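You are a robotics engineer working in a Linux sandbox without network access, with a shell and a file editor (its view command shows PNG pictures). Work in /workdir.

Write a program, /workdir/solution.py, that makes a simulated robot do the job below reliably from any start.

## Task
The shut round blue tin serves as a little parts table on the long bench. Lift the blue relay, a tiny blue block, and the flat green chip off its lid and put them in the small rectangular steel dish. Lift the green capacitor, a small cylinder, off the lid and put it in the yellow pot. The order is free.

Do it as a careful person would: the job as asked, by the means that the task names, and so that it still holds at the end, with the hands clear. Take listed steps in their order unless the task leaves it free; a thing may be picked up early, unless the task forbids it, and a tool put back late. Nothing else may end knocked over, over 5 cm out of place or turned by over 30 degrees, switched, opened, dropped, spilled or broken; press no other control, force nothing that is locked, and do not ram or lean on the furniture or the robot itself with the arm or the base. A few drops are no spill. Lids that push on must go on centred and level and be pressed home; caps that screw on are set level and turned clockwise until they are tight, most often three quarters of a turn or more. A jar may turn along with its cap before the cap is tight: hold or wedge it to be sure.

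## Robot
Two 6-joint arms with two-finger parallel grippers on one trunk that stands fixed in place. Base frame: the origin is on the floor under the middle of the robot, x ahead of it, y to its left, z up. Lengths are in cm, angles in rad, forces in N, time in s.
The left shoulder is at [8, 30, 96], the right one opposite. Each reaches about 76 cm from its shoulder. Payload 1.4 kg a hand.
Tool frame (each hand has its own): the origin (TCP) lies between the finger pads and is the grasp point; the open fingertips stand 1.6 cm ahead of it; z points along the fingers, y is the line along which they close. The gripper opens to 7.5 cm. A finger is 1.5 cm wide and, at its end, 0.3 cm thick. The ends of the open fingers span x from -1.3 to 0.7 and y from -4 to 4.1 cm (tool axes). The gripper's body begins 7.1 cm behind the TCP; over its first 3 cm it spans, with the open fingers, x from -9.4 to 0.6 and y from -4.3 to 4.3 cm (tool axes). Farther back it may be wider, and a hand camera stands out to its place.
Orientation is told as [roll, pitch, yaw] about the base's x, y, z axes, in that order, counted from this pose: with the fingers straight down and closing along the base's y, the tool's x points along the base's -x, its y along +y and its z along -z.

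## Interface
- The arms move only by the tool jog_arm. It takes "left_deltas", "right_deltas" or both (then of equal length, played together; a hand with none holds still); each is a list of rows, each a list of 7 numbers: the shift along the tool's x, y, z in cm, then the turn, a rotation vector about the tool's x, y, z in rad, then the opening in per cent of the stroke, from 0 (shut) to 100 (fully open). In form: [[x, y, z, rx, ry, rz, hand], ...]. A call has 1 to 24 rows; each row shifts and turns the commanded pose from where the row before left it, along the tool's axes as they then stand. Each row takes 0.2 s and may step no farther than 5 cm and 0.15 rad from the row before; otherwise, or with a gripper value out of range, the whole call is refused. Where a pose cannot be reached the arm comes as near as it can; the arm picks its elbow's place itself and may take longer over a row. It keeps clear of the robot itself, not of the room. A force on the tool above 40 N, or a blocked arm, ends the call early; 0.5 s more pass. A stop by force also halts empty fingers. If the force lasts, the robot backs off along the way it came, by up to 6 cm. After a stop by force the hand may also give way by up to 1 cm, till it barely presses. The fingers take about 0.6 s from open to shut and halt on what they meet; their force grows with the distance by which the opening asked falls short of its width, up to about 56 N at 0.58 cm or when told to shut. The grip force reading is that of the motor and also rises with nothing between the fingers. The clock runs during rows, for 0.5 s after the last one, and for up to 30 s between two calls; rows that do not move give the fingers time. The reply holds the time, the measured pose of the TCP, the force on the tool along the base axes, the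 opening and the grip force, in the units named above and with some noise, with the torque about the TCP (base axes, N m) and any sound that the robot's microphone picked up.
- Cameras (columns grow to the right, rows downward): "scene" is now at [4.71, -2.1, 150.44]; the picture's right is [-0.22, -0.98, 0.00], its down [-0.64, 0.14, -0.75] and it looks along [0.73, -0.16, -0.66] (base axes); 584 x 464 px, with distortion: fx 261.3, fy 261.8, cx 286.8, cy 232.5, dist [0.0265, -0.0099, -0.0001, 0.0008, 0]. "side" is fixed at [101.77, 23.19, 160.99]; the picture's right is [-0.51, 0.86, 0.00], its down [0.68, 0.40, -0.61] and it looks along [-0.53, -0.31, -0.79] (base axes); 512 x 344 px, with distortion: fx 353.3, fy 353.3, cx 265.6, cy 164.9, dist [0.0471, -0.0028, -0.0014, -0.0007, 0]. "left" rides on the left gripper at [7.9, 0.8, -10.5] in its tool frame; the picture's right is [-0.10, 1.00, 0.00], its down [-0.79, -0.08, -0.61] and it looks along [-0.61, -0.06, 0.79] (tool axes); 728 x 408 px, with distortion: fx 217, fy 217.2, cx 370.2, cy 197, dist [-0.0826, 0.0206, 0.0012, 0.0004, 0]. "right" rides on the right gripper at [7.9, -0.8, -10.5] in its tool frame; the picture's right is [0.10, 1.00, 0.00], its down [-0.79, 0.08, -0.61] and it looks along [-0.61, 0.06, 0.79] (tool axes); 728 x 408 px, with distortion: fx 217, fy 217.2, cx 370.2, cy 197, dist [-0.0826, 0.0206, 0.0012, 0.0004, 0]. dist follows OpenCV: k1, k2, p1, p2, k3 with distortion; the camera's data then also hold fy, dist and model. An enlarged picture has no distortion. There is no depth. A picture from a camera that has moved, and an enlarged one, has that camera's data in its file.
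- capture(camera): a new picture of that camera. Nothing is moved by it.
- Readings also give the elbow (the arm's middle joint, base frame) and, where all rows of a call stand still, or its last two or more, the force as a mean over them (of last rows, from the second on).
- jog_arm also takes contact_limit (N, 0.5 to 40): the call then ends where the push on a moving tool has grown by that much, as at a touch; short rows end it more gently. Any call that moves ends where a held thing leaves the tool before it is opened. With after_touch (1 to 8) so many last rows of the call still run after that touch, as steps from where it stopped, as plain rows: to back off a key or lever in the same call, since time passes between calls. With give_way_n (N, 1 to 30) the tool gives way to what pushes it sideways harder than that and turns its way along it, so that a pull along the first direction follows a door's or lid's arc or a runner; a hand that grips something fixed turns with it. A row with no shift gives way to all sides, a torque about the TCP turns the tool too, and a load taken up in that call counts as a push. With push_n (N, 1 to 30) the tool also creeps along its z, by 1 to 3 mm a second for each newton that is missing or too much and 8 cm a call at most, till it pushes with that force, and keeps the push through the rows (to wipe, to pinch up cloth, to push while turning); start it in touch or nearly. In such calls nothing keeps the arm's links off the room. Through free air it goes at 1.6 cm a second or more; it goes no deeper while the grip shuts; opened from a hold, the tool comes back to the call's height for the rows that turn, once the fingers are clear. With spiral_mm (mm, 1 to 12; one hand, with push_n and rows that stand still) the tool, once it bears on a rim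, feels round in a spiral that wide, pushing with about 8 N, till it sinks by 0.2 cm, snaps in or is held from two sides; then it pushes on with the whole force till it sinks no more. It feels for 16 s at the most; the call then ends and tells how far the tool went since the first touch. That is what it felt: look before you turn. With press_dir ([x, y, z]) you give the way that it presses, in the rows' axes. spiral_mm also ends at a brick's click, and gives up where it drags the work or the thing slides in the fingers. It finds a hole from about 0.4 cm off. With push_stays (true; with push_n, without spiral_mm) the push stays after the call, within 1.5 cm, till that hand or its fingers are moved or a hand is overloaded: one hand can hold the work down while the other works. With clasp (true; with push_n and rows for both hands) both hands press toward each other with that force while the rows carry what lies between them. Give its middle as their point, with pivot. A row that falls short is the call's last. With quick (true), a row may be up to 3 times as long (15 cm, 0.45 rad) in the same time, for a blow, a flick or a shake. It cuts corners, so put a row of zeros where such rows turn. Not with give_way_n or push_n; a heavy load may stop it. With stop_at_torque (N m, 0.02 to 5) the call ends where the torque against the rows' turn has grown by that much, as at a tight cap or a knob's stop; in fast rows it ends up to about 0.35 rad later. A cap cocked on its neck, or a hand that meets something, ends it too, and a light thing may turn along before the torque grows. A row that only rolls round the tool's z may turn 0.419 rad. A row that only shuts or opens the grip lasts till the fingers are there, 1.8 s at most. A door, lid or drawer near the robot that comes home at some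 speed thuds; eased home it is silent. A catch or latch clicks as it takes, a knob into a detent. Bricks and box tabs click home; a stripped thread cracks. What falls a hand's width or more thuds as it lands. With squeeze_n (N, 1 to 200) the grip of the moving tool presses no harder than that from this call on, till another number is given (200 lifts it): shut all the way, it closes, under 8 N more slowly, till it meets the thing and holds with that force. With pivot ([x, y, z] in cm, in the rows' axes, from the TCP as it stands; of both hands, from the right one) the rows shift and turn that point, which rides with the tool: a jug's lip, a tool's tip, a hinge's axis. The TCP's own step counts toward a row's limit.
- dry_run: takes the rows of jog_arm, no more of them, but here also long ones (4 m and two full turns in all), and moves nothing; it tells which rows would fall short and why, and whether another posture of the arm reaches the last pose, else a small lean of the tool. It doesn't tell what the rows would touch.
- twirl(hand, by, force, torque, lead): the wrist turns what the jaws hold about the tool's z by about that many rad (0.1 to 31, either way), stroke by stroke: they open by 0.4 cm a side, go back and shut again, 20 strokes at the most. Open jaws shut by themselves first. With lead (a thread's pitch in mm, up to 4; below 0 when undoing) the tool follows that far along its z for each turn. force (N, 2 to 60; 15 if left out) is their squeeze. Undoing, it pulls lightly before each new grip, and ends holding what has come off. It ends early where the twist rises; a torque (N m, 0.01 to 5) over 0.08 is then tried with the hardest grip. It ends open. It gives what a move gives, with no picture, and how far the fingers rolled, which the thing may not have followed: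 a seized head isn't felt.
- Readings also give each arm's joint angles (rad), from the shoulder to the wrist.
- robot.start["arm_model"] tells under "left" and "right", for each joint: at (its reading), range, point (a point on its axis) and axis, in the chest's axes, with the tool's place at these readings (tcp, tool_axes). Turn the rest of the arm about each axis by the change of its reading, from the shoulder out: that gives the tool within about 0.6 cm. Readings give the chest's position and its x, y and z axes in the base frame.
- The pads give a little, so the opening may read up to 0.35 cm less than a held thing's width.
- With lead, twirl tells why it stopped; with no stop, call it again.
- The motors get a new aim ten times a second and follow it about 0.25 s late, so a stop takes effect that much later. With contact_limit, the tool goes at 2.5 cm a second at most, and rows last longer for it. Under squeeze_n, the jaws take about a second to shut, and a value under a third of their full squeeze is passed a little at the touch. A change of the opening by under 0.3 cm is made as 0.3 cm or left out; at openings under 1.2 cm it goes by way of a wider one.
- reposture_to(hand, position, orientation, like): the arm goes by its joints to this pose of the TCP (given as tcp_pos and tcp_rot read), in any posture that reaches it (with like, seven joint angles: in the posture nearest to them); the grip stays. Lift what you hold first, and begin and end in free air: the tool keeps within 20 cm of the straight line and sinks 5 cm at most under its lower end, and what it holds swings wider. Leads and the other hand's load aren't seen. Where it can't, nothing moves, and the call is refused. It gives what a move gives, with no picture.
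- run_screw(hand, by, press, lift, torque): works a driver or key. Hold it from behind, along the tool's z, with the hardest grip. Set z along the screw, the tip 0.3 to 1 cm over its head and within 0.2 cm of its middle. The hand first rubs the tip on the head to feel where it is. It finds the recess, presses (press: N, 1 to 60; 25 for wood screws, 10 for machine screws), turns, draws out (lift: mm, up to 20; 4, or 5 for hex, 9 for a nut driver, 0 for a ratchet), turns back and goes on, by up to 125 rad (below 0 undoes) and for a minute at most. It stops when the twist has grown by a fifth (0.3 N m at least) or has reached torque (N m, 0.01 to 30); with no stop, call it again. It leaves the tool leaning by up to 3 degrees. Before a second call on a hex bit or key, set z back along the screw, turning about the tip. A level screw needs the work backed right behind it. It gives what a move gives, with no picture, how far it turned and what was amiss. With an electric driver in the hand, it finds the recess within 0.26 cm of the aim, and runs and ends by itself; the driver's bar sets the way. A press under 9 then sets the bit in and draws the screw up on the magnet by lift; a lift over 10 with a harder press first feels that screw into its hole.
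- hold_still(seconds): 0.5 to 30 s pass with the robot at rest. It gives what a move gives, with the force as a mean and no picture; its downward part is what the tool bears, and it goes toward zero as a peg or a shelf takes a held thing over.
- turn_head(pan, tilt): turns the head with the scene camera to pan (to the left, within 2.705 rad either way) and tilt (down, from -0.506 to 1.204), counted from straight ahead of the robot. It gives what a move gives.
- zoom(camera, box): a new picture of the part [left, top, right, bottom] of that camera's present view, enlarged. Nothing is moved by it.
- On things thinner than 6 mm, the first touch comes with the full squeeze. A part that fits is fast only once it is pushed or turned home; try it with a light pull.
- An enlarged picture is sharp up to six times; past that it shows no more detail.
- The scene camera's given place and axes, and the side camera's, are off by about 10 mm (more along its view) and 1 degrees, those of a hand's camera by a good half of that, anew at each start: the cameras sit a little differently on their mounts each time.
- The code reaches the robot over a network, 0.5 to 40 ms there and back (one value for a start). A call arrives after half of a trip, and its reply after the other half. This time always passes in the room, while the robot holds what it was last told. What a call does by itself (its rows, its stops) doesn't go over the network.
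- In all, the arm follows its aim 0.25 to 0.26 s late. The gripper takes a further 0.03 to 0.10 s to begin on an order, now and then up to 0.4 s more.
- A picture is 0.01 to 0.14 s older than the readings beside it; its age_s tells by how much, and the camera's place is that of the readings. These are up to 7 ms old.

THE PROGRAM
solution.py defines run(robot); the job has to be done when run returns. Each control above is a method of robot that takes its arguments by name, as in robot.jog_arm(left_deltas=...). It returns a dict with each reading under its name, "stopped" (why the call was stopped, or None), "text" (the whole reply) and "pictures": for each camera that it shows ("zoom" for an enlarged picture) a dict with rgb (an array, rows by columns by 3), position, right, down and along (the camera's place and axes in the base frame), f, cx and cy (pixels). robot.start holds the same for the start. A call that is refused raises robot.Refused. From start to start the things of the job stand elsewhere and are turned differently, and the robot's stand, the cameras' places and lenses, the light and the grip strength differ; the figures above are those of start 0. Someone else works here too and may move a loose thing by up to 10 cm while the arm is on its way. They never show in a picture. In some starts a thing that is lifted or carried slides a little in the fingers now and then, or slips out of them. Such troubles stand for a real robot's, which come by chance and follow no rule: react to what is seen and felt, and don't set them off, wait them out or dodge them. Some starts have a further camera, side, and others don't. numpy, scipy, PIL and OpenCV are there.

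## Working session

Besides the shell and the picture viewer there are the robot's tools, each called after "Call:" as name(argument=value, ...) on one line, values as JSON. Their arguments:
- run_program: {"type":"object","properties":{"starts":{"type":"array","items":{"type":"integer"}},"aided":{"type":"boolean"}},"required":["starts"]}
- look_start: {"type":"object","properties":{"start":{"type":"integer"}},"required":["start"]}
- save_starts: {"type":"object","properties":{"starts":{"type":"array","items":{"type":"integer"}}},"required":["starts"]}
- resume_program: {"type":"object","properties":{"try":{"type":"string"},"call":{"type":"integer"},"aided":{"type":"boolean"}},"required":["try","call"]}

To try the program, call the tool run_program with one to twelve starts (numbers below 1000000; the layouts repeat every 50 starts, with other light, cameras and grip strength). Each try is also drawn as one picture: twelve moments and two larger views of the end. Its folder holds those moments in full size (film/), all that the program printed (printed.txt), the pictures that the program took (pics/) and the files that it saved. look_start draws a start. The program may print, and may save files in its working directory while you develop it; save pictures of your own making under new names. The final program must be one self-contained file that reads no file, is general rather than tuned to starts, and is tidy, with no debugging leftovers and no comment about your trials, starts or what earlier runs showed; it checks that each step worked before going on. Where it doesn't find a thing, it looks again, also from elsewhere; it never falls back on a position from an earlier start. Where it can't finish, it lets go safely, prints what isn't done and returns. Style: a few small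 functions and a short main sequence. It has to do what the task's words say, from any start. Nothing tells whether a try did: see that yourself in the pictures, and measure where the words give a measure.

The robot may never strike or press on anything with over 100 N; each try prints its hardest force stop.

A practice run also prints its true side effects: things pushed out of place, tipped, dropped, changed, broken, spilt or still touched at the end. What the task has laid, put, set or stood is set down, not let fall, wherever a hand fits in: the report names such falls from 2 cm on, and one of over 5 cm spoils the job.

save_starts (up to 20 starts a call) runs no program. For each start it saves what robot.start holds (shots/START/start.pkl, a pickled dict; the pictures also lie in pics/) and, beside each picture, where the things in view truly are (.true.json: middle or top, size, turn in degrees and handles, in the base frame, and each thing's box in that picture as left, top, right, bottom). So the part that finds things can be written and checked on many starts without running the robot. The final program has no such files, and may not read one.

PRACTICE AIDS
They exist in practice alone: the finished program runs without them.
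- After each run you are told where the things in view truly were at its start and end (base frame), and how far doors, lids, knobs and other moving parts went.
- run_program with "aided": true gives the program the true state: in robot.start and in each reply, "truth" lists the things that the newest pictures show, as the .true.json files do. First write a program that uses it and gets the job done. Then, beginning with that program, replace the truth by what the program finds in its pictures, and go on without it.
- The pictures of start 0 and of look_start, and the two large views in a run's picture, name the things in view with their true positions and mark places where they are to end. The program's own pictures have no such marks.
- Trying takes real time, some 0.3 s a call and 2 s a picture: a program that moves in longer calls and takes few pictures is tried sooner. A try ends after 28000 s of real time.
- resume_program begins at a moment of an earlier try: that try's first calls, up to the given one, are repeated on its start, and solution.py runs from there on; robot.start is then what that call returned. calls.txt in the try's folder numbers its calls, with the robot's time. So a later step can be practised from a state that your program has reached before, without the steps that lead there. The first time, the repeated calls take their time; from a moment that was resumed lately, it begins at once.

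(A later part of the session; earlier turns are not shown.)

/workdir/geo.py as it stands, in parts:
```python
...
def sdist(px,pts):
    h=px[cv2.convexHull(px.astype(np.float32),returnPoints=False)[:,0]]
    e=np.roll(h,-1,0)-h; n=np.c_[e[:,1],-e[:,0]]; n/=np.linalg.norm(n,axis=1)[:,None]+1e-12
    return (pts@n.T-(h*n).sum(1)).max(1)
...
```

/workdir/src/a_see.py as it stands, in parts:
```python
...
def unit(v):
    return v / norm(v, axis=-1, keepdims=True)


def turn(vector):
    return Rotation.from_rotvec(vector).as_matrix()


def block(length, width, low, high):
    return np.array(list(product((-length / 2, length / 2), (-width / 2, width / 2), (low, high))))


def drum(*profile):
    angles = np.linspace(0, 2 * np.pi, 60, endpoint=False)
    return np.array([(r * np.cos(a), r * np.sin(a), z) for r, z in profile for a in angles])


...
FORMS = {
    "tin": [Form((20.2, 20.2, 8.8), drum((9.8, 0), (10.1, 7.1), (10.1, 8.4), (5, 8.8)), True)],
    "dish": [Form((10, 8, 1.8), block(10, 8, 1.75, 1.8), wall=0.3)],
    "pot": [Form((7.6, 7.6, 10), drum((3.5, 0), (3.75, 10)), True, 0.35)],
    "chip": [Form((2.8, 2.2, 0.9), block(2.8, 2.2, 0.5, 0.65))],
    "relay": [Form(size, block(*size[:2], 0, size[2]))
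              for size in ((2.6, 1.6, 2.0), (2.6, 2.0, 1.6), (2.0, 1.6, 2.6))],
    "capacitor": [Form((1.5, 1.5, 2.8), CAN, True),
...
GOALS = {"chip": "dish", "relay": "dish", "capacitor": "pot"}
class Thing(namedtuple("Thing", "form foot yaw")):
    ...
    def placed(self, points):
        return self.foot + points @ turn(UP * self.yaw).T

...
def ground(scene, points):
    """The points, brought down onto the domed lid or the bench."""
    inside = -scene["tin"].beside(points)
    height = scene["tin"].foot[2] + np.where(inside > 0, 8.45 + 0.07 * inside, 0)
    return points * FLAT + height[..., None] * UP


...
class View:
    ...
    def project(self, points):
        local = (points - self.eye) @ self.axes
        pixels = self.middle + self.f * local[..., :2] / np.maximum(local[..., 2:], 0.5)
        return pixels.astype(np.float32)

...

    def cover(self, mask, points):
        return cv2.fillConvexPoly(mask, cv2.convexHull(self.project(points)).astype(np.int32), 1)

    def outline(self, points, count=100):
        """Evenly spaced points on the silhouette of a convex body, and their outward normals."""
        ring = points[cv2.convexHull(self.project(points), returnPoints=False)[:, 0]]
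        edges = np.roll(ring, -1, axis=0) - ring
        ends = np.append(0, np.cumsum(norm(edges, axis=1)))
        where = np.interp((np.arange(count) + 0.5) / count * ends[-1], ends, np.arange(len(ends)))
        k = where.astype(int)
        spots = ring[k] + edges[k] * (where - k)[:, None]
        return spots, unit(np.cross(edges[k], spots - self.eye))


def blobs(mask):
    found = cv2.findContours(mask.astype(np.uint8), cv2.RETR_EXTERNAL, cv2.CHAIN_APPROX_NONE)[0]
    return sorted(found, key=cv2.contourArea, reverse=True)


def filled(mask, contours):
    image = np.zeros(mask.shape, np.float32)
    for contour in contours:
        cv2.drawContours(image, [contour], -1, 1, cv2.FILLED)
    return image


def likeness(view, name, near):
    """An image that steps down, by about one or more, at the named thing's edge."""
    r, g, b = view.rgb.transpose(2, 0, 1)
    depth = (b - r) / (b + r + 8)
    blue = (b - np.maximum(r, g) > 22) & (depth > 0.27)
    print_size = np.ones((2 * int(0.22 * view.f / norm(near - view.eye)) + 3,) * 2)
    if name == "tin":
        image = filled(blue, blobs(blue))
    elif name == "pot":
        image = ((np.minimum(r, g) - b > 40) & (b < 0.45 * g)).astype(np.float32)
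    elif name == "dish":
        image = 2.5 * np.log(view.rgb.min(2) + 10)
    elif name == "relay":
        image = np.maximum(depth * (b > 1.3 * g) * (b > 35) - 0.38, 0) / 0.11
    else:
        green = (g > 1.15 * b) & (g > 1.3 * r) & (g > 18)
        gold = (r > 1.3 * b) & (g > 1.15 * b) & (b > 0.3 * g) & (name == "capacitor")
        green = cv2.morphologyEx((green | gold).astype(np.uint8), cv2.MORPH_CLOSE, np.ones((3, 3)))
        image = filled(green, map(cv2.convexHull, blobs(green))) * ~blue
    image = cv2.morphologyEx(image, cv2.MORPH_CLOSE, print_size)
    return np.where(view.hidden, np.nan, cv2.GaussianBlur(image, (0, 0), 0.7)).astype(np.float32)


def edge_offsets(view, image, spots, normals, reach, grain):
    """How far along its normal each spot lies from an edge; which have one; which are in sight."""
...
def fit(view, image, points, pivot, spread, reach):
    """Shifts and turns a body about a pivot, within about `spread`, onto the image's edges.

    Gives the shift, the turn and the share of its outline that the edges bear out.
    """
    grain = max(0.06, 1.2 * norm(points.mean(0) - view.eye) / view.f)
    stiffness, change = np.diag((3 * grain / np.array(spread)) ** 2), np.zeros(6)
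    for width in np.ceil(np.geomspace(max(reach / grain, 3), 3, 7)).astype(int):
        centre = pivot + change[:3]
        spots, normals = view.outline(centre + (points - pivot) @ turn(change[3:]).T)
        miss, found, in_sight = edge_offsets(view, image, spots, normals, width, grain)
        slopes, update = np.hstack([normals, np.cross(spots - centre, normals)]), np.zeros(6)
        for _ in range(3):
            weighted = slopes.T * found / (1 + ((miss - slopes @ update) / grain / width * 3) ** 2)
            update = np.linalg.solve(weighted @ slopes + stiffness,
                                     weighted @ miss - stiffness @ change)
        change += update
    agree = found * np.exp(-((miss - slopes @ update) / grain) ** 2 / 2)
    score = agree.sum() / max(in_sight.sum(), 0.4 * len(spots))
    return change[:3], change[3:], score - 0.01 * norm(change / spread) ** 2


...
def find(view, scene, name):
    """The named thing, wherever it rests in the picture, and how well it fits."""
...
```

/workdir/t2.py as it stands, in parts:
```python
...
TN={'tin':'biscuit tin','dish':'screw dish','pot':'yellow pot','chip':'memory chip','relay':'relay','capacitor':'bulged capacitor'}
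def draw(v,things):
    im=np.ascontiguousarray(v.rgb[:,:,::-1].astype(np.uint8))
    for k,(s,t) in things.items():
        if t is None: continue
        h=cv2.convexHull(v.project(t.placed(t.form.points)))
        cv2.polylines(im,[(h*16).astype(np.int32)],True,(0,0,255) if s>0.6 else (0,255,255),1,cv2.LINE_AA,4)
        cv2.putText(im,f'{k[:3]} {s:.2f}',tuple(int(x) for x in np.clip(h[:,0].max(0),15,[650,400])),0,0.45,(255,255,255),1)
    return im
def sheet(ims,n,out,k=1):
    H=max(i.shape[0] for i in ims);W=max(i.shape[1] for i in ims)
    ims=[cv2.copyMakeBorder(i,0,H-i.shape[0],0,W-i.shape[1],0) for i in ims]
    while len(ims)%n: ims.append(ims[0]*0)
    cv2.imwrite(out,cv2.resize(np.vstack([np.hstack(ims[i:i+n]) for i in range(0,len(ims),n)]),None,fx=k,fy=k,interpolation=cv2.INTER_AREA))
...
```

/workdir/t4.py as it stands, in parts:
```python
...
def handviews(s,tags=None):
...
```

View /workdir/v/a.png

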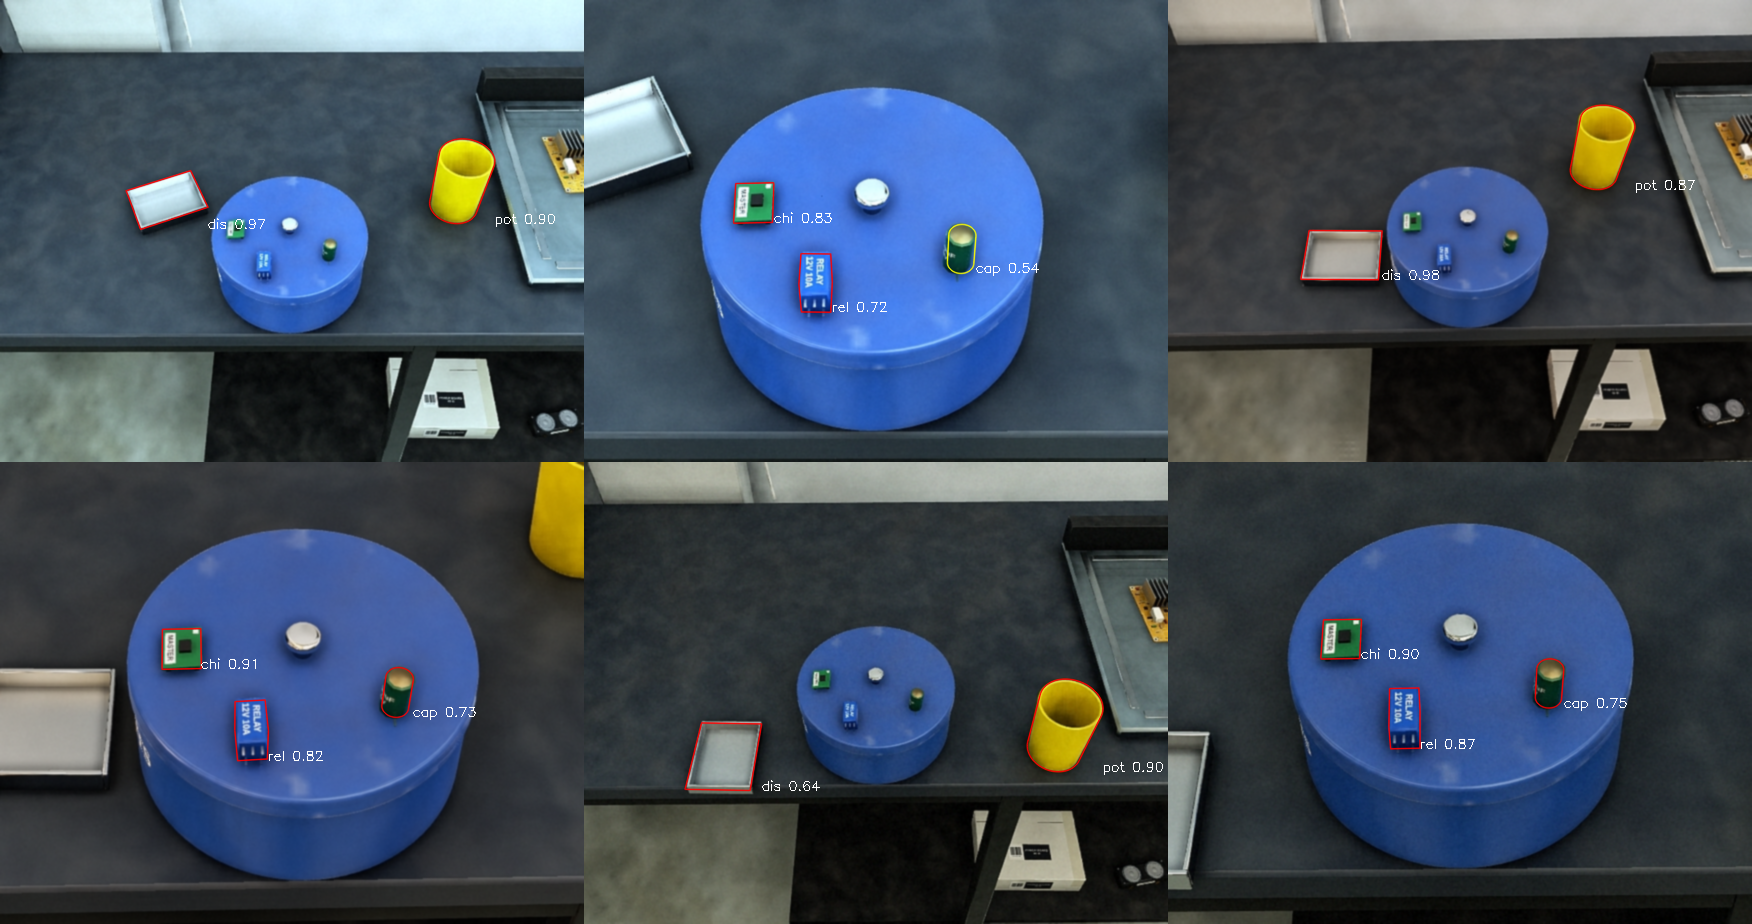

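```bash
cd /workdir; sed -i '1s/.*/from t2 import */' t3.py; sed -i '1s/.*/from t3 import */' t4.py; python t4.py 11 0 10
```

```text
11 relay0_all               level 0.81 [-0.37 -1.13  0.76] [-2.86 -2.66 -0.  ]
      relay      0.70 (2.0, 1.6, 2.6) dr 0.08 dang 0.7 dz 0.31 yaw 8.5
      relay      0.83 (2.6, 1.6, 2.0) dr -0.39 dang -0.6 dz 0.04 yaw 2.5
11 relay1_all               level 0.85 [-0.79 -1.19  0.54] [-2.76 -3.38 -0.02]
      relay      0.77 (2.0, 1.6, 2.6) dr 0.10 dang 1.0 dz 0.11 yaw 6.7
      relay      0.79 (2.6, 1.6, 2.0) dr -0.26 dang 0.1 dz 0.07 yaw 3.2
11 memory chip0_all         level 0.80 [-1.01 -0.91  0.69] [-1.81 -3.53 -0.05]
      chip       0.64 (2.8, 2.2, 0.9) dr 0.08 dang 1.0 dz -0.20 yaw 3.6
      chip       0.93 (2.8, 2.2, 0.9) dr 0.15 dang 3.9 dz 0.20 yaw 2.6
11 memory chip1_all         level 0.78 [-1.12 -0.7   0.67] [-1.62 -3.97 -0.06]
      chip       0.64 (2.8, 2.2, 0.9) dr 0.06 dang 1.7 dz -0.14 yaw 4.0
      chip       0.92 (2.8, 2.2, 0.9) dr 0.15 dang 4.6 dz 0.21 yaw 2.4
11 screw dish0_all          level 0.59 [-1.36  0.37  0.6 ] [-5.78 -6.33  0.05]
      dish       0.91 (10, 8, 1.8) dr 0.54 dang 3.7 dz 0.09 yaw 2.9
      dish       0.93 (10, 8, 1.8) dr 0.45 dang 3.1 dz -0.11 yaw 2.6
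11 bulged capacitor0_all    level 0.77 [-0.5   0.03 -0.27] [-3.02  0.96  0.  ]
      capacitor  0.69 (1.5, 1.5, 2.8) dr -0.60 dang -4.3 dz -0.76 yaw -0.0
      capacitor  0.70 (1.5, 1.5, 2.8) dr -0.21 dang -6.3 dz -0.16 yaw -0.0
11 bulged capacitor1_all    level 0.73 [-0.73  0.24 -0.14] [-3.7   1.08 -0.  ]
      capacitor  0.77 (1.5, 1.5, 2.8) dr -0.72 dang -5.8 dz -0.71 yaw 0.0
      capacitor  0.75 (1.5, 1.5, 2.8) dr -0.09 dang -8.4 dz 0.04 yaw -0.0
11 yellow pot0_all          level 0.91 [-1.24 -0.47 -1.11] [-5.45  2.26  0.02]
      pot        0.92 (7.6, 7.6, 10) dr -0.11 dang -3.9 dz -0.56 yaw -21.0
      pot        0.85 (7.6, 7.6, 10) dr -0.03 dang -3.1 dz -0.70 yaw -21.0
11 yellow pot1_all          level 0.76 [-1.41 -0.69 -1.2 ] [-5.45  2.72  0.04]
      pot        0.94 (7.6, 7.6, 10) dr -0.12 dang -3.8 dz -0.58 yaw -21.0
      pot        0.90 (7.6, 7.6, 10) dr -0.10 dang -3.5 dz -0.71 yaw -21.0
0 relay0_all               level 0.90 [-0.1   0.14 -0.12] [ 0.59 -0.66  0.  ]
      relay      0.72 (2.0, 1.6, 2.6) dr 0.31 dang 0.0 dz 0.22 yaw 8.4
      relay      0.86 (2.6, 1.6, 2.0) dr -0.30 dang -1.4 dz -0.16 yaw 0.3
0 relay1_all               level 0.89 [-0.31 -0.11 -0.11] [ 0.71 -1.06  0.  ]
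      relay      0.81 (2.0, 1.6, 2.6) dr 0.28 dang 0.4 dz 0.12 yaw 5.5
      relay      0.85 (2.6, 1.6, 2.0) dr -0.23 dang -1.1 dz -0.14 yaw 1.6
0 memory chip0_all         level 0.87 [-0.34 -0.22  0.07] [ 0.84 -0.17 -0.01]
      chip       0.62 (2.8, 2.2, 0.9) dr -0.08 dang -1.3 dz -0.29 yaw 3.4
      chip       0.94 (2.8, 2.2, 0.9) dr -0.04 dang 1.3 dz 0.12 yaw 0.4
0 memory chip1_all         level 0.86 [-0.28 -0.13  0.16] [ 0.82  0.33 -0.01]
      chip       0.64 (2.8, 2.2, 0.9) dr -0.07 dang -2.6 dz -0.33 yaw -0.4
      chip       0.93 (2.8, 2.2, 0.9) dr 0.01 dang 0.8 dz 0.16 yaw 0.4
0 screw dish0_all          level 0.60 [-0.69  0.96  0.44] [-1.95 -0.12 -0.01]
      dish       0.96 (10, 8, 1.8) dr 0.24 dang 1.9 dz 0.40 yaw -0.7
      dish       0.94 (10, 8, 1.8) dr 0.35 dang 1.4 dz 0.24 yaw -0.8
0 screw dish1_all          level 0.59 [-0.97  1.59  0.32] [-3.6   0.21 -0.01]
      dish       0.94 (10, 8, 1.8) dr 0.62 dang 3.5 dz 0.29 yaw -0.5
      dish       0.93 (10, 8, 1.8) dr 0.68 dang 3.1 dz 0.19 yaw -0.8
0 bulged capacitor0_all    level 0.69 [-0.3  -0.7  -0.32] [-0.38  1.39 -0.  ]
      capacitor  0.69 (1.5, 1.5, 2.8) dr -0.77 dang 5.1 dz -0.84 yaw -0.0
      capacitor  0.63 (1.5, 1.5, 2.8) dr -0.37 dang 3.0 dz -0.19 yaw 0.0
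0 bulged capacitor1_all    level 0.66 [-0.39 -0.56 -0.28] [-0.22  1.55  0.  ]
      capacitor  0.78 (1.5, 1.5, 2.8) dr -0.90 dang 5.5 dz -0.85 yaw 0.0
      capacitor  0.67 (1.5, 1.5, 2.8) dr -0.27 dang 2.9 dz -0.10 yaw 0.0
0 yellow pot0_all          level 0.62 [ 0.32 -0.47  0.42] [2.09 2.1  0.03]
      pot        0.90 (7.6, 7.6, 10) dr 0.88 dang 1.1 dz 0.85 yaw -77.0
      pot        0.84 (7.6, 7.6, 10) dr 0.96 dang 1.5 dz 0.83 yaw -77.0
0 yellow pot1_all          level 0.57 [ 0.51 -0.48  0.22] [1.8  3.19 0.01]
      pot        0.92 (7.6, 7.6, 10) dr 1.03 dang 1.1 dz 0.70 yaw -77.0
      pot        0.91 (7.6, 7.6, 10) dr 1.07 dang 1.4 dz 0.67 yaw -77.0
10 relay0_all               level 0.89 [-0.82 -0.2   0.08] [-0.02  1.04 -0.  ]
      relay      0.81 (2.0, 1.6, 2.6) dr 0.29 dang 3.0 dz 0.31 yaw 8.9
      relay      0.80 (2.6, 1.6, 2.0) dr -0.36 dang 1.9 dz -0.17 yaw 2.5
10 relay1_all               level 0.89 [-0.89 -0.17  0.18] [0.05 0.91 0.  ]
      relay      0.82 (2.0, 1.6, 2.6) dr 0.20 dang 2.9 dz 0.15 yaw 6.9
      relay      0.83 (2.6, 1.6, 2.0) dr -0.31 dang 2.0 dz -0.11 yaw 2.8
10 memory chip0_all         level 0.87 [-1.06 -0.03  0.25] [0.54 1.45 0.  ]
      chip       0.61 (2.8, 2.2, 0.9) dr -0.03 dang 2.1 dz -0.32 yaw 4.7
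      chip       0.94 (2.8, 2.2, 0.9) dr 0.08 dang 4.4 dz 0.12 yaw 4.0
10 memory chip1_all         level 0.83 [-1.08  0.12  0.22] [0.48 1.46 0.  ]
      chip       0.65 (2.8, 2.2, 0.9) dr -0.01 dang 2.2 dz -0.24 yaw 3.8
      chip       0.94 (2.8, 2.2, 0.9) dr 0.08 dang 4.3 dz 0.12 yaw 4.1
10 screw dish0_all          level 0.66 [-2.41  0.9   0.45] [-1.77 -1.21 -0.01]
      dish       0.97 (10, 8, 1.8) dr 0.82 dang 4.3 dz 0.10 yaw 3.9
      dish       0.96 (10, 8, 1.8) dr 0.75 dang 4.0 dz -0.05 yaw 3.6
10 screw dish1_all          level 0.62 [-2.54  1.62  0.28] [-3.16 -2.05 -0.01]
      dish       0.92 (10, 8, 1.8) dr 1.44 dang 4.2 dz -0.09 yaw 4.1
      dish       0.92 (10, 8, 1.8) dr 1.38 dang 3.9 dz -0.19 yaw 3.9
10 bulged capacitor0_all    level 0.83 [-0.27 -0.5  -0.06] [-1.35  0.09 -0.  ]
      capacitor  0.77 (2.7, 1.5, 1.5) dr 27.81 dang -118.7 dz 0.10 yaw 86.8
      capacitor  0.71 (1.5, 1.5, 2.8) dr -0.16 dang 1.1 dz -0.12 yaw -0.0
10 bulged capacitor1_all    level 0.75 [-0.41 -0.2   0.04] [-1.69  0.09 -0.  ]
      capacitor  0.81 (1.5, 1.5, 2.8) dr -0.61 dang 2.3 dz -0.67 yaw -0.0
      capacitor  0.78 (1.5, 1.5, 2.8) dr -0.12 dang 0.1 dz 0.00 yaw 0.0
10 yellow pot0_all          level 0.93 [ 0.09  0.13 -0.08] [-1.33  1.3   0.02]
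      pot        0.93 (7.6, 7.6, 10) dr 0.21 dang 0.9 dz 0.30 yaw -59.0
      pot        0.86 (7.6, 7.6, 10) dr 0.25 dang 1.3 dz 0.16 yaw -59.0
10 yellow pot1_all          level 0.93 [ 0.25  0.41 -0.24] [-1.42  1.89  0.02]
      pot        0.95 (7.6, 7.6, 10) dr 0.13 dang 1.5 dz 0.09 yaw -59.0
      pot        0.89 (7.6, 7.6, 10) dr 0.16 dang 1.7 dz -0.07 yaw -59.0
```

View /workdir/v/a.png

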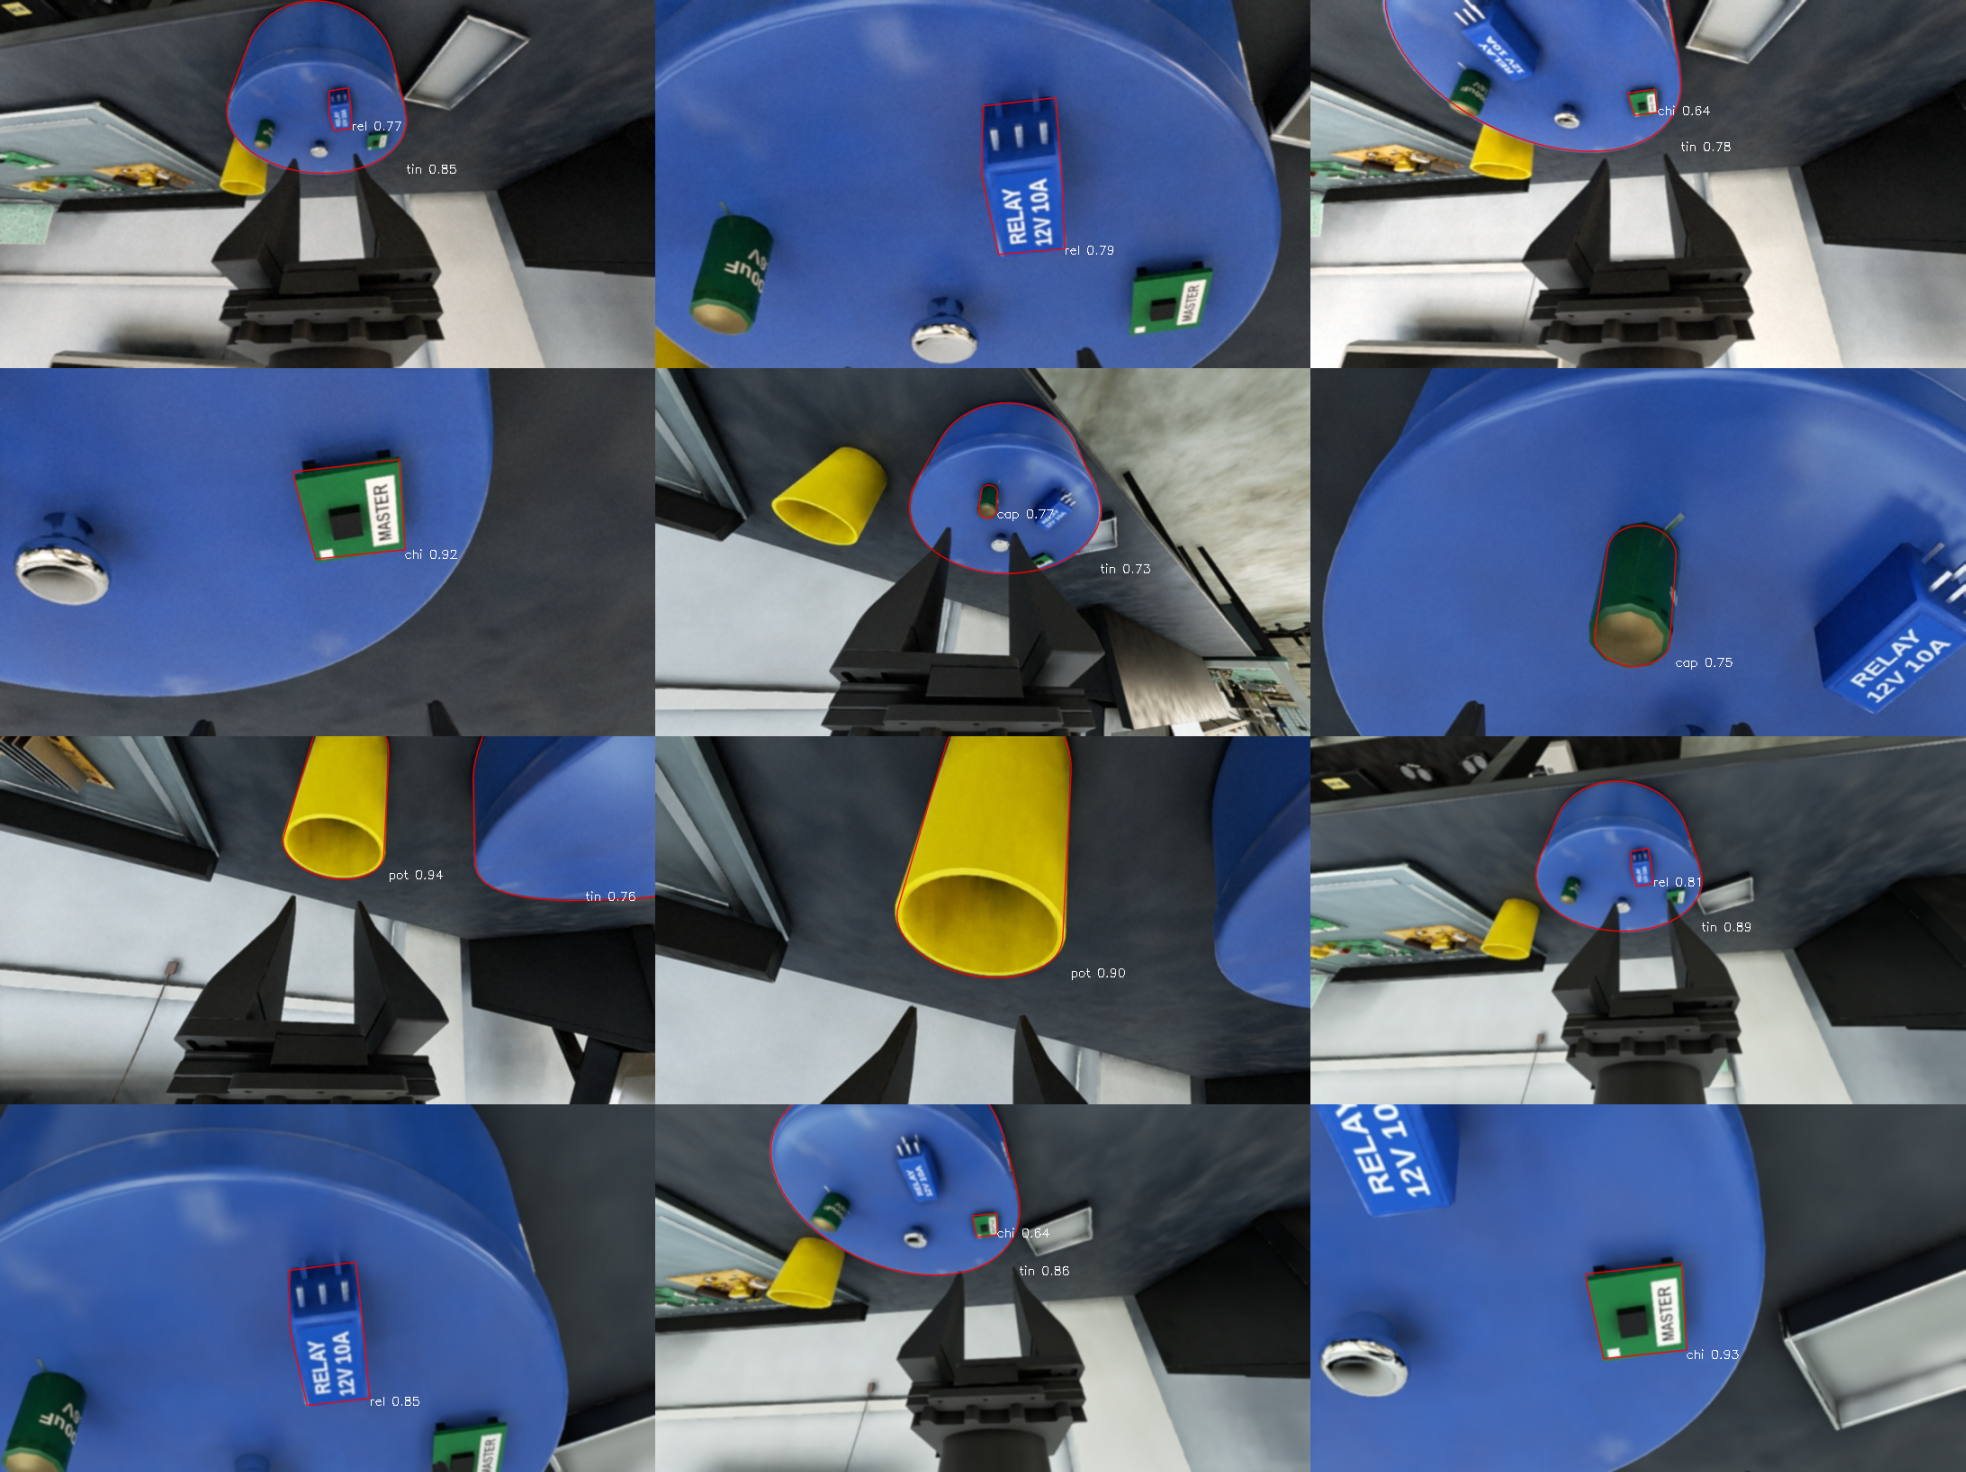

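```bash
cd /workdir; cat > t5.py <<'EOF'
from t4 import *
import t2
from scipy.optimize import least_squares
from geo import sdist
# joint shape calibration on edge points
def edgepts(v,name,thing):
    im=likeness(v,name,thing.foot);pts=thing.placed(thing.form.points)
    grain=max(0.06,1.2*norm(pts.mean(0)-v.eye)/v.f)
    t,w,sc=fit(v,im,pts,thing.foot,[1,1,1,.05,.05,.001 if thing.form.round else .2],0.5)
    P=thing.foot+t+(pts-thing.foot)@turn(w).T
    s,n=v.outline(P,150);m,f,_=edge_offsets(v,im,s,n,5,grain)
    return v.project(s+n*m[:,None])[f].astype(float),np.r_[t,w]
def calib(name,shape,x0,data):
    n=len(x0)
    def res(x):
        out=[]
        for i,(v,th,px,_) in enumerate(data):
            p=x[n+6*i:n+6*i+6];P=th.foot+p[:3]+(th.placed(shape(x[:n]))-th.foot)@turn(p[3:]).T
            q=(P-v.eye)@v.axes;q=v.middle+v.f*q[:,:2]/np.maximum(q[:,2:],.5)
            out+=[sdist(q,px)*norm(th.foot-v.eye)/v.f/0.05,p/[5,5,.05,.01,.01,.1] if name!='tin' else p/[5,5,5,.01,.01,.01]]
        return np.concatenate(out+[(x[:n]-x0)*0.5])
    r=least_squares(res,np.r_[x0,np.concatenate([d[3]*0 for d in data])],loss='soft_l1',max_nfev=30)
    print(name,r.x[:n],'med res cm %.3f'%(0.05*np.median(abs(r.fun))))
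D={n:[] for n in TN}
for s in (0,5,9,11,12):
    for tag,v,scene,T,info in handviews(s):
        for n in TN:
            if TN[n] in tag and not info and (tag[-1]=='1' or n in('pot','dish') and tag[-1]=='0'):
                sc,t=find(v,scene,n);t=t._replace(foot=ground(scene,t.foot))
                if n in GOALS: t=t._replace(form=FORMS[n][0])
                D[n].append((v,t,*edgepts(v,n,t)))
calib('capacitor',lambda x:drum((x[0],0),(x[0],x[1]),(x[0]-.13,x[1]+.15)),[.74,2.55],D['capacitor'])
calib('relay',lambda x:block(x[0],x[1],0,x[2]),[2.6,1.6,2.],D['relay'])
calib('chip',lambda x:block(x[0],x[1],x[2]-.15,x[2]),[2.8,2.2,.65],D['chip'])
calib('pot',lambda x:drum((x[0],0),(x[1],10)),[3.5,3.75],D['pot'])
EOF
python t5.py
sed -i 's/image = filled(blue, blobs(blue))/image = filled(blue, map(cv2.convexHull, blobs(blue)))/' src/a_see.py; python t4.py 11 0 10 | grep -A1 -E "dish._all|pot._all|chip1_all"
```

```text
capacitor [0.7  2.72] med res cm 0.042
relay [2.74 1.51 1.9 ] med res cm 0.015
chip [2.68 2.05 1.55] med res cm 0.007
pot [3.4  3.86] med res cm 0.014
11 memory chip1_all         level 0.89 [-1.08 -0.75  0.67] [-1.41 -3.67 -0.07]
      chip       0.64 (2.8, 2.2, 0.9) dr 0.03 dang 1.5 dz -0.16 yaw 4.0
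--
11 screw dish0_all          level 0.72 [-1.03 -0.3   0.83] [-2.99 -5.26 -0.04]
      dish       0.98 (10, 8, 1.8) dr 0.27 dang 3.1 dz 0.23 yaw 2.5
--
11 yellow pot0_all          level 0.93 [-1.19 -0.32 -1.08] [-5.76  2.46  0.02]
      pot        0.93 (7.6, 7.6, 10) dr -0.16 dang -3.8 dz -0.54 yaw -21.0
--
11 yellow pot1_all          level 0.80 [-1.39 -0.56 -1.14] [-5.78  2.85  0.04]
      pot        0.94 (7.6, 7.6, 10) dr -0.17 dang -3.7 dz -0.52 yaw -21.0
--
0 memory chip1_all         level 0.91 [-0.21 -0.25  0.16] [ 1.2   0.48 -0.01]
      chip       0.64 (2.8, 2.2, 0.9) dr -0.16 dang -3.2 dz -0.34 yaw -0.5
--
0 screw dish0_all          level 0.64 [-0.68  0.74  0.51] [-1.09 -0.03 -0.01]
      dish       0.97 (10, 8, 1.8) dr 0.18 dang 1.7 dz 0.43 yaw -0.9
--
0 screw dish1_all          level 0.62 [-0.91  1.43  0.34] [-3.14  0.29 -0.01]
      dish       0.95 (10, 8, 1.8) dr 0.56 dang 3.1 dz 0.30 yaw -0.6
--
0 yellow pot0_all          level 0.63 [ 0.4  -0.25  0.5 ] [1.7  2.5  0.04]
      pot        0.90 (7.6, 7.6, 10) dr 0.77 dang 1.3 dz 0.90 yaw -77.0
--
0 yellow pot1_all          level 0.60 [ 0.52 -0.28  0.31] [1.47 3.36 0.02]
      pot        0.92 (7.6, 7.6, 10) dr 0.91 dang 1.2 dz 0.78 yaw -77.0
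--
10 memory chip1_all         level 0.93 [-0.92  0.04  0.21] [0.67 2.01 0.01]
      chip       0.64 (2.8, 2.2, 0.9) dr -0.09 dang 1.1 dz -0.30 yaw 2.5
--
10 screw dish0_all          level 0.71 [-2.17  0.58  0.71] [-0.76  0.1  -0.01]
      dish       0.98 (10, 8, 1.8) dr 0.64 dang 4.3 dz 0.26 yaw 3.8
--
10 screw dish1_all          level 0.61 [-2.07  0.42  0.84] [ 0.49  1.02 -0.  ]
      dish       0.98 (10, 8, 1.8) dr 0.53 dang 4.1 dz 0.30 yaw 3.5
--
10 yellow pot0_all          level 0.97 [ 0.13  0.25 -0.08] [-1.56  1.53  0.02]
      pot        0.94 (7.6, 7.6, 10) dr 0.15 dang 0.9 dz 0.29 yaw -59.0
--
10 yellow pot1_all          level 0.96 [ 0.21  0.42 -0.17] [-1.64  2.11  0.03]
      pot        0.95 (7.6, 7.6, 10) dr 0.12 dang 1.2 dz 0.16 yaw -59.0
```

```bash
cd /workdir; cat > t6.py <<'EOF'
from t4 import *
ims=[]
for s in (0,10):
    for tag,v,scene,T,info in handviews(s):
        if tag in('bulged capacitor1','screw dish1_all','yellow pot1_all'):
            n='tin' if info else 'capacitor'
            res={n:(info[0],scene['tin']) if info else find(v,scene,n)}
            a=draw(v,res);l=likeness(v,n,scene['tin'].foot)
            b=cv2.cvtColor((np.nan_to_num(l,nan=0.4)*255).clip(0,255).astype(np.uint8),cv2.COLOR_GRAY2BGR)
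            ims.append(cv2.addWeighted(a,1,b,0.25,0))
sheet(ims,3,'v/a.png',1)
EOF
python t6.py
```

```text
(no output)
```

View /workdir/v/a.png

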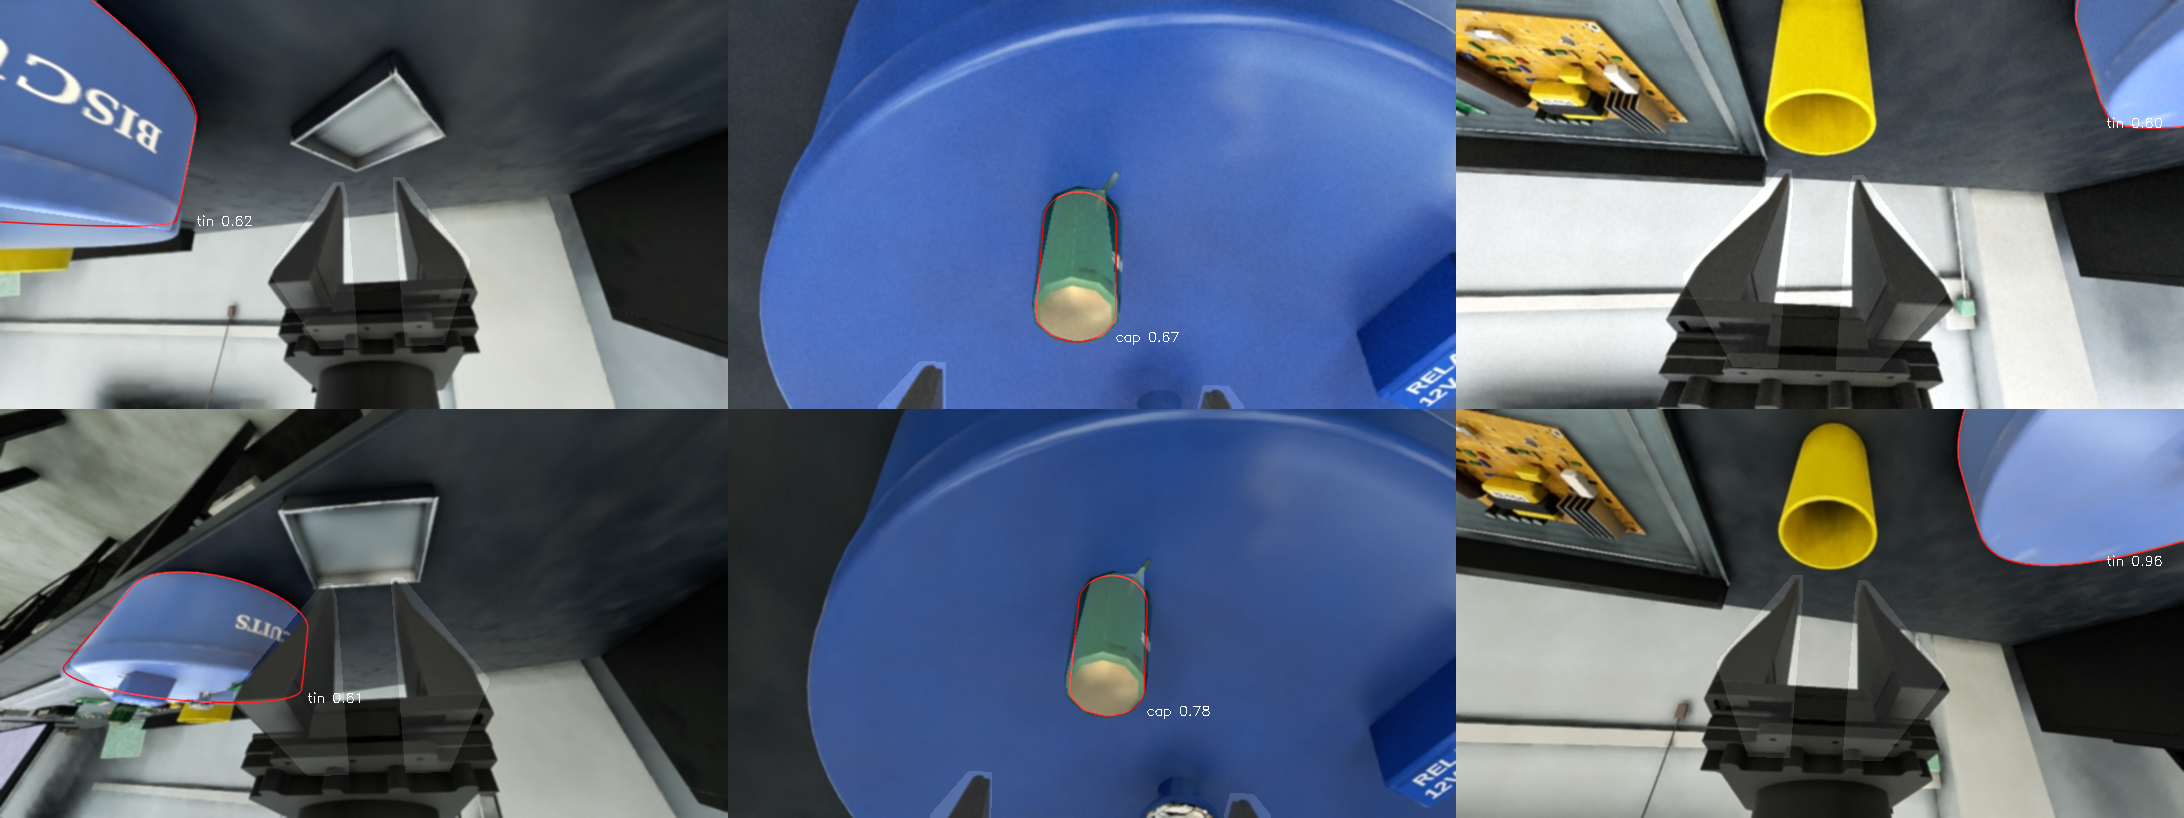

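```bash
cd /workdir; python - <<'EOF'
s=open('src/a_see.py').read()
s=s.replace("image = filled(blue, map(cv2.convexHull, blobs(blue)))","image = filled(blue, blobs(blue))")
s=s.replace('''drum((9.8, 0), (10.1, 7.1), (10.1, 8.4), (5, 8.8)), True)]''','''np.array([drum((9.8, 0), (9.8, 3), (9.8, 7.1)),
                                              drum((10.1, 7.1), (10.1, 8.4), (5, 8.8))]), True)]''')
s=s.replace("drum((3.5, 0), (3.75, 10))","drum((3.4, 0), (3.83, 10))")
s=s.replace("((2.6, 1.6, 2.0), (2.6, 2.0, 1.6), (2.0, 1.6, 2.6))","((2.7, 1.55, 1.95), (2.7, 1.95, 1.55), (1.95, 1.55, 2.7))")
s=s.replace("green = (g > 1.15 * b) & (g > 1.3 * r) & (g > 18)","green = (g > 1.15 * b) & (g > 1.3 * r + 5) | (g > 0.75 * b) & (g > 1.7 * r + 8)")
s=s.replace("blue = (b - np.maximum(r, g) > 22) & (depth > 0.27)","blue = (b > 1.25 * g + 8) & (depth > 0.27)")
old=s[s.index("    def cover("):s.index("def blobs(")]
new='''    def cover(self, mask, points):
        corners = cv2.convexHull(self.project(points.reshape(-1, 3)))
        return cv2.fillConvexPoly(mask, corners.astype(np.int32), 1)

    def outline(self, points, count=100):
        """Spots spread over the silhouette of one or more convex bodies, and outward normals."""
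        if points.ndim == 3:
            spots, normals = np.hstack([self.outline(body, count) for body in points])
            hulls = [cv2.convexHull(self.project(body)) for body in points]
            outer = [all(cv2.pointPolygonTest(hull, pixel, True) < 0.5 for hull in hulls)
                     for pixel in self.project(spots).tolist()]
            return spots[outer], normals[outer]
        ring = points[cv2.convexHull(self.project(points), returnPoints=False)[:, 0]]
        edges = np.roll(ring, -1, axis=0) - ring
        ends = np.append(0, np.cumsum(norm(edges, axis=1)))
        where = np.interp((np.arange(count) + 0.5) / count * ends[-1], ends, np.arange(len(ends)))
        k = where.astype(int)
        spots = ring[k] + edges[k] * (where - k)[:, None]
        return spots, unit(np.cross(edges[k], spots - self.eye))


'''
s=s.replace(old,new)
s=s.replace("norm(points.mean(0) - view.eye)","norm(points.reshape(-1, 3).mean(0) - view.eye)")
open('src/a_see.py','w').write(s)
t=open('t2.py').read().replace("v.project(t.placed(t.form.points))","v.project(t.placed(t.form.points).reshape(-1,3))");open('t2.py','w').write(t)
EOF
python t5.py; cat > t6.py <<'EOF'
from t4 import *
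ims=[]
for s in (0,4,5,8,9,10,11,12,13,16):
    for tag,v,scene,T,info in handviews(s):
        if info and 'dish' in tag: print(s,tag,'%.2f'%info[0],info[1:])
        if tag in('screw dish0','screw dish1'):
            res={'dish':find(v,scene,'dish')}
            t=res['dish'][1];c=np.array(T['screw dish']['centre'])-scene['tin'].foot;f=t.foot-scene['tin'].foot
            print('    dish %.2f dr %.2f dz %.2f'%(res['dish'][0],norm(f[:2])-norm(c[:2]),f[2]))
            ims.append(draw(v,res)[:,100:-100])
sheet(ims,5,'v/a.png',0.7)
EOF
python t6.py
```

```text
capacitor [0.77 2.56] med res cm 0.015
relay [2.74 1.5  1.88] med res cm 0.015
chip [2.74 2.12 1.42] med res cm 0.007
pot [3.37 3.81] med res cm 0.013
0 screw dish0_all 0.60 (array([-0.79,  1.02,  0.45]), array([-2.15,  0.29, -0.02]))
    dish 0.94 dr 0.28 dz 0.23
0 screw dish1_all 0.52 (array([-1.17,  1.83,  0.45]), array([-3.78,  0.63, -0.02]))
    dish 0.93 dr 0.76 dz 0.30
4 screw dish0_all 0.47 (array([-1.06,  1.24,  0.82]), array([-2.15, -1.43,  0.02]))
    dish 0.96 dr 0.60 dz 0.23
4 screw dish1_all 0.57 (array([-1.2 ,  1.33,  0.32]), array([-1.58, -0.64,  0.02]))
    dish 0.98 dr 0.76 dz -0.12
8 screw dish0_all 0.57 (array([-1.69,  1.37,  0.31]), array([-3.02,  0.1 , -0.03]))
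    dish 0.90 dr 0.30 dz -0.13
9 screw dish0_all 0.69 (array([-0.56,  0.3 , -0.05]), array([-0.7 , -0.38, -0.  ]))
    dish 0.97 dr 0.01 dz -0.28
9 screw dish1_all 0.55 (array([-0.85,  0.76, -0.45]), array([-2.59, -2.24, -0.01]))
    dish 0.91 dr 0.40 dz -0.60
10 screw dish0_all 0.63 (array([-2.3 ,  0.6 ,  0.47]), array([-1.56, -1.4 , -0.01]))
    dish 0.96 dr 0.46 dz -0.02
10 screw dish1_all 0.56 (array([-2.41,  1.3 ,  0.32]), array([-3.04, -2.01,  0.  ]))
    dish 0.92 dr 1.05 dz -0.15
11 screw dish0_all 0.59 (array([-1.22,  0.18,  0.54]), array([-5.99, -6.03,  0.05]))
    dish 0.92 dr 0.22 dz -0.17
12 screw dish0_all 0.68 (array([ 0.38,  0.47, -0.01]), array([-2.45, -2.36,  0.01]))
    dish 0.96 dr -0.07 dz -0.68
12 screw dish1_all 0.59 (array([ 0.25,  0.51, -0.22]), array([-3.49, -2.82,  0.02]))
    dish 0.92 dr 0.05 dz -0.93
13 screw dish0_all 0.69 (array([-0.19,  0.43, -0.31]), array([-5.03,  1.25, -0.01]))
    dish 0.90 dr -0.08 dz -0.67
13 screw dish1_all 0.63 (array([-0.6 ,  0.84, -0.67]), array([-7.31,  0.12, -0.09]))
    dish 0.82 dr 0.28 dz -0.93
```

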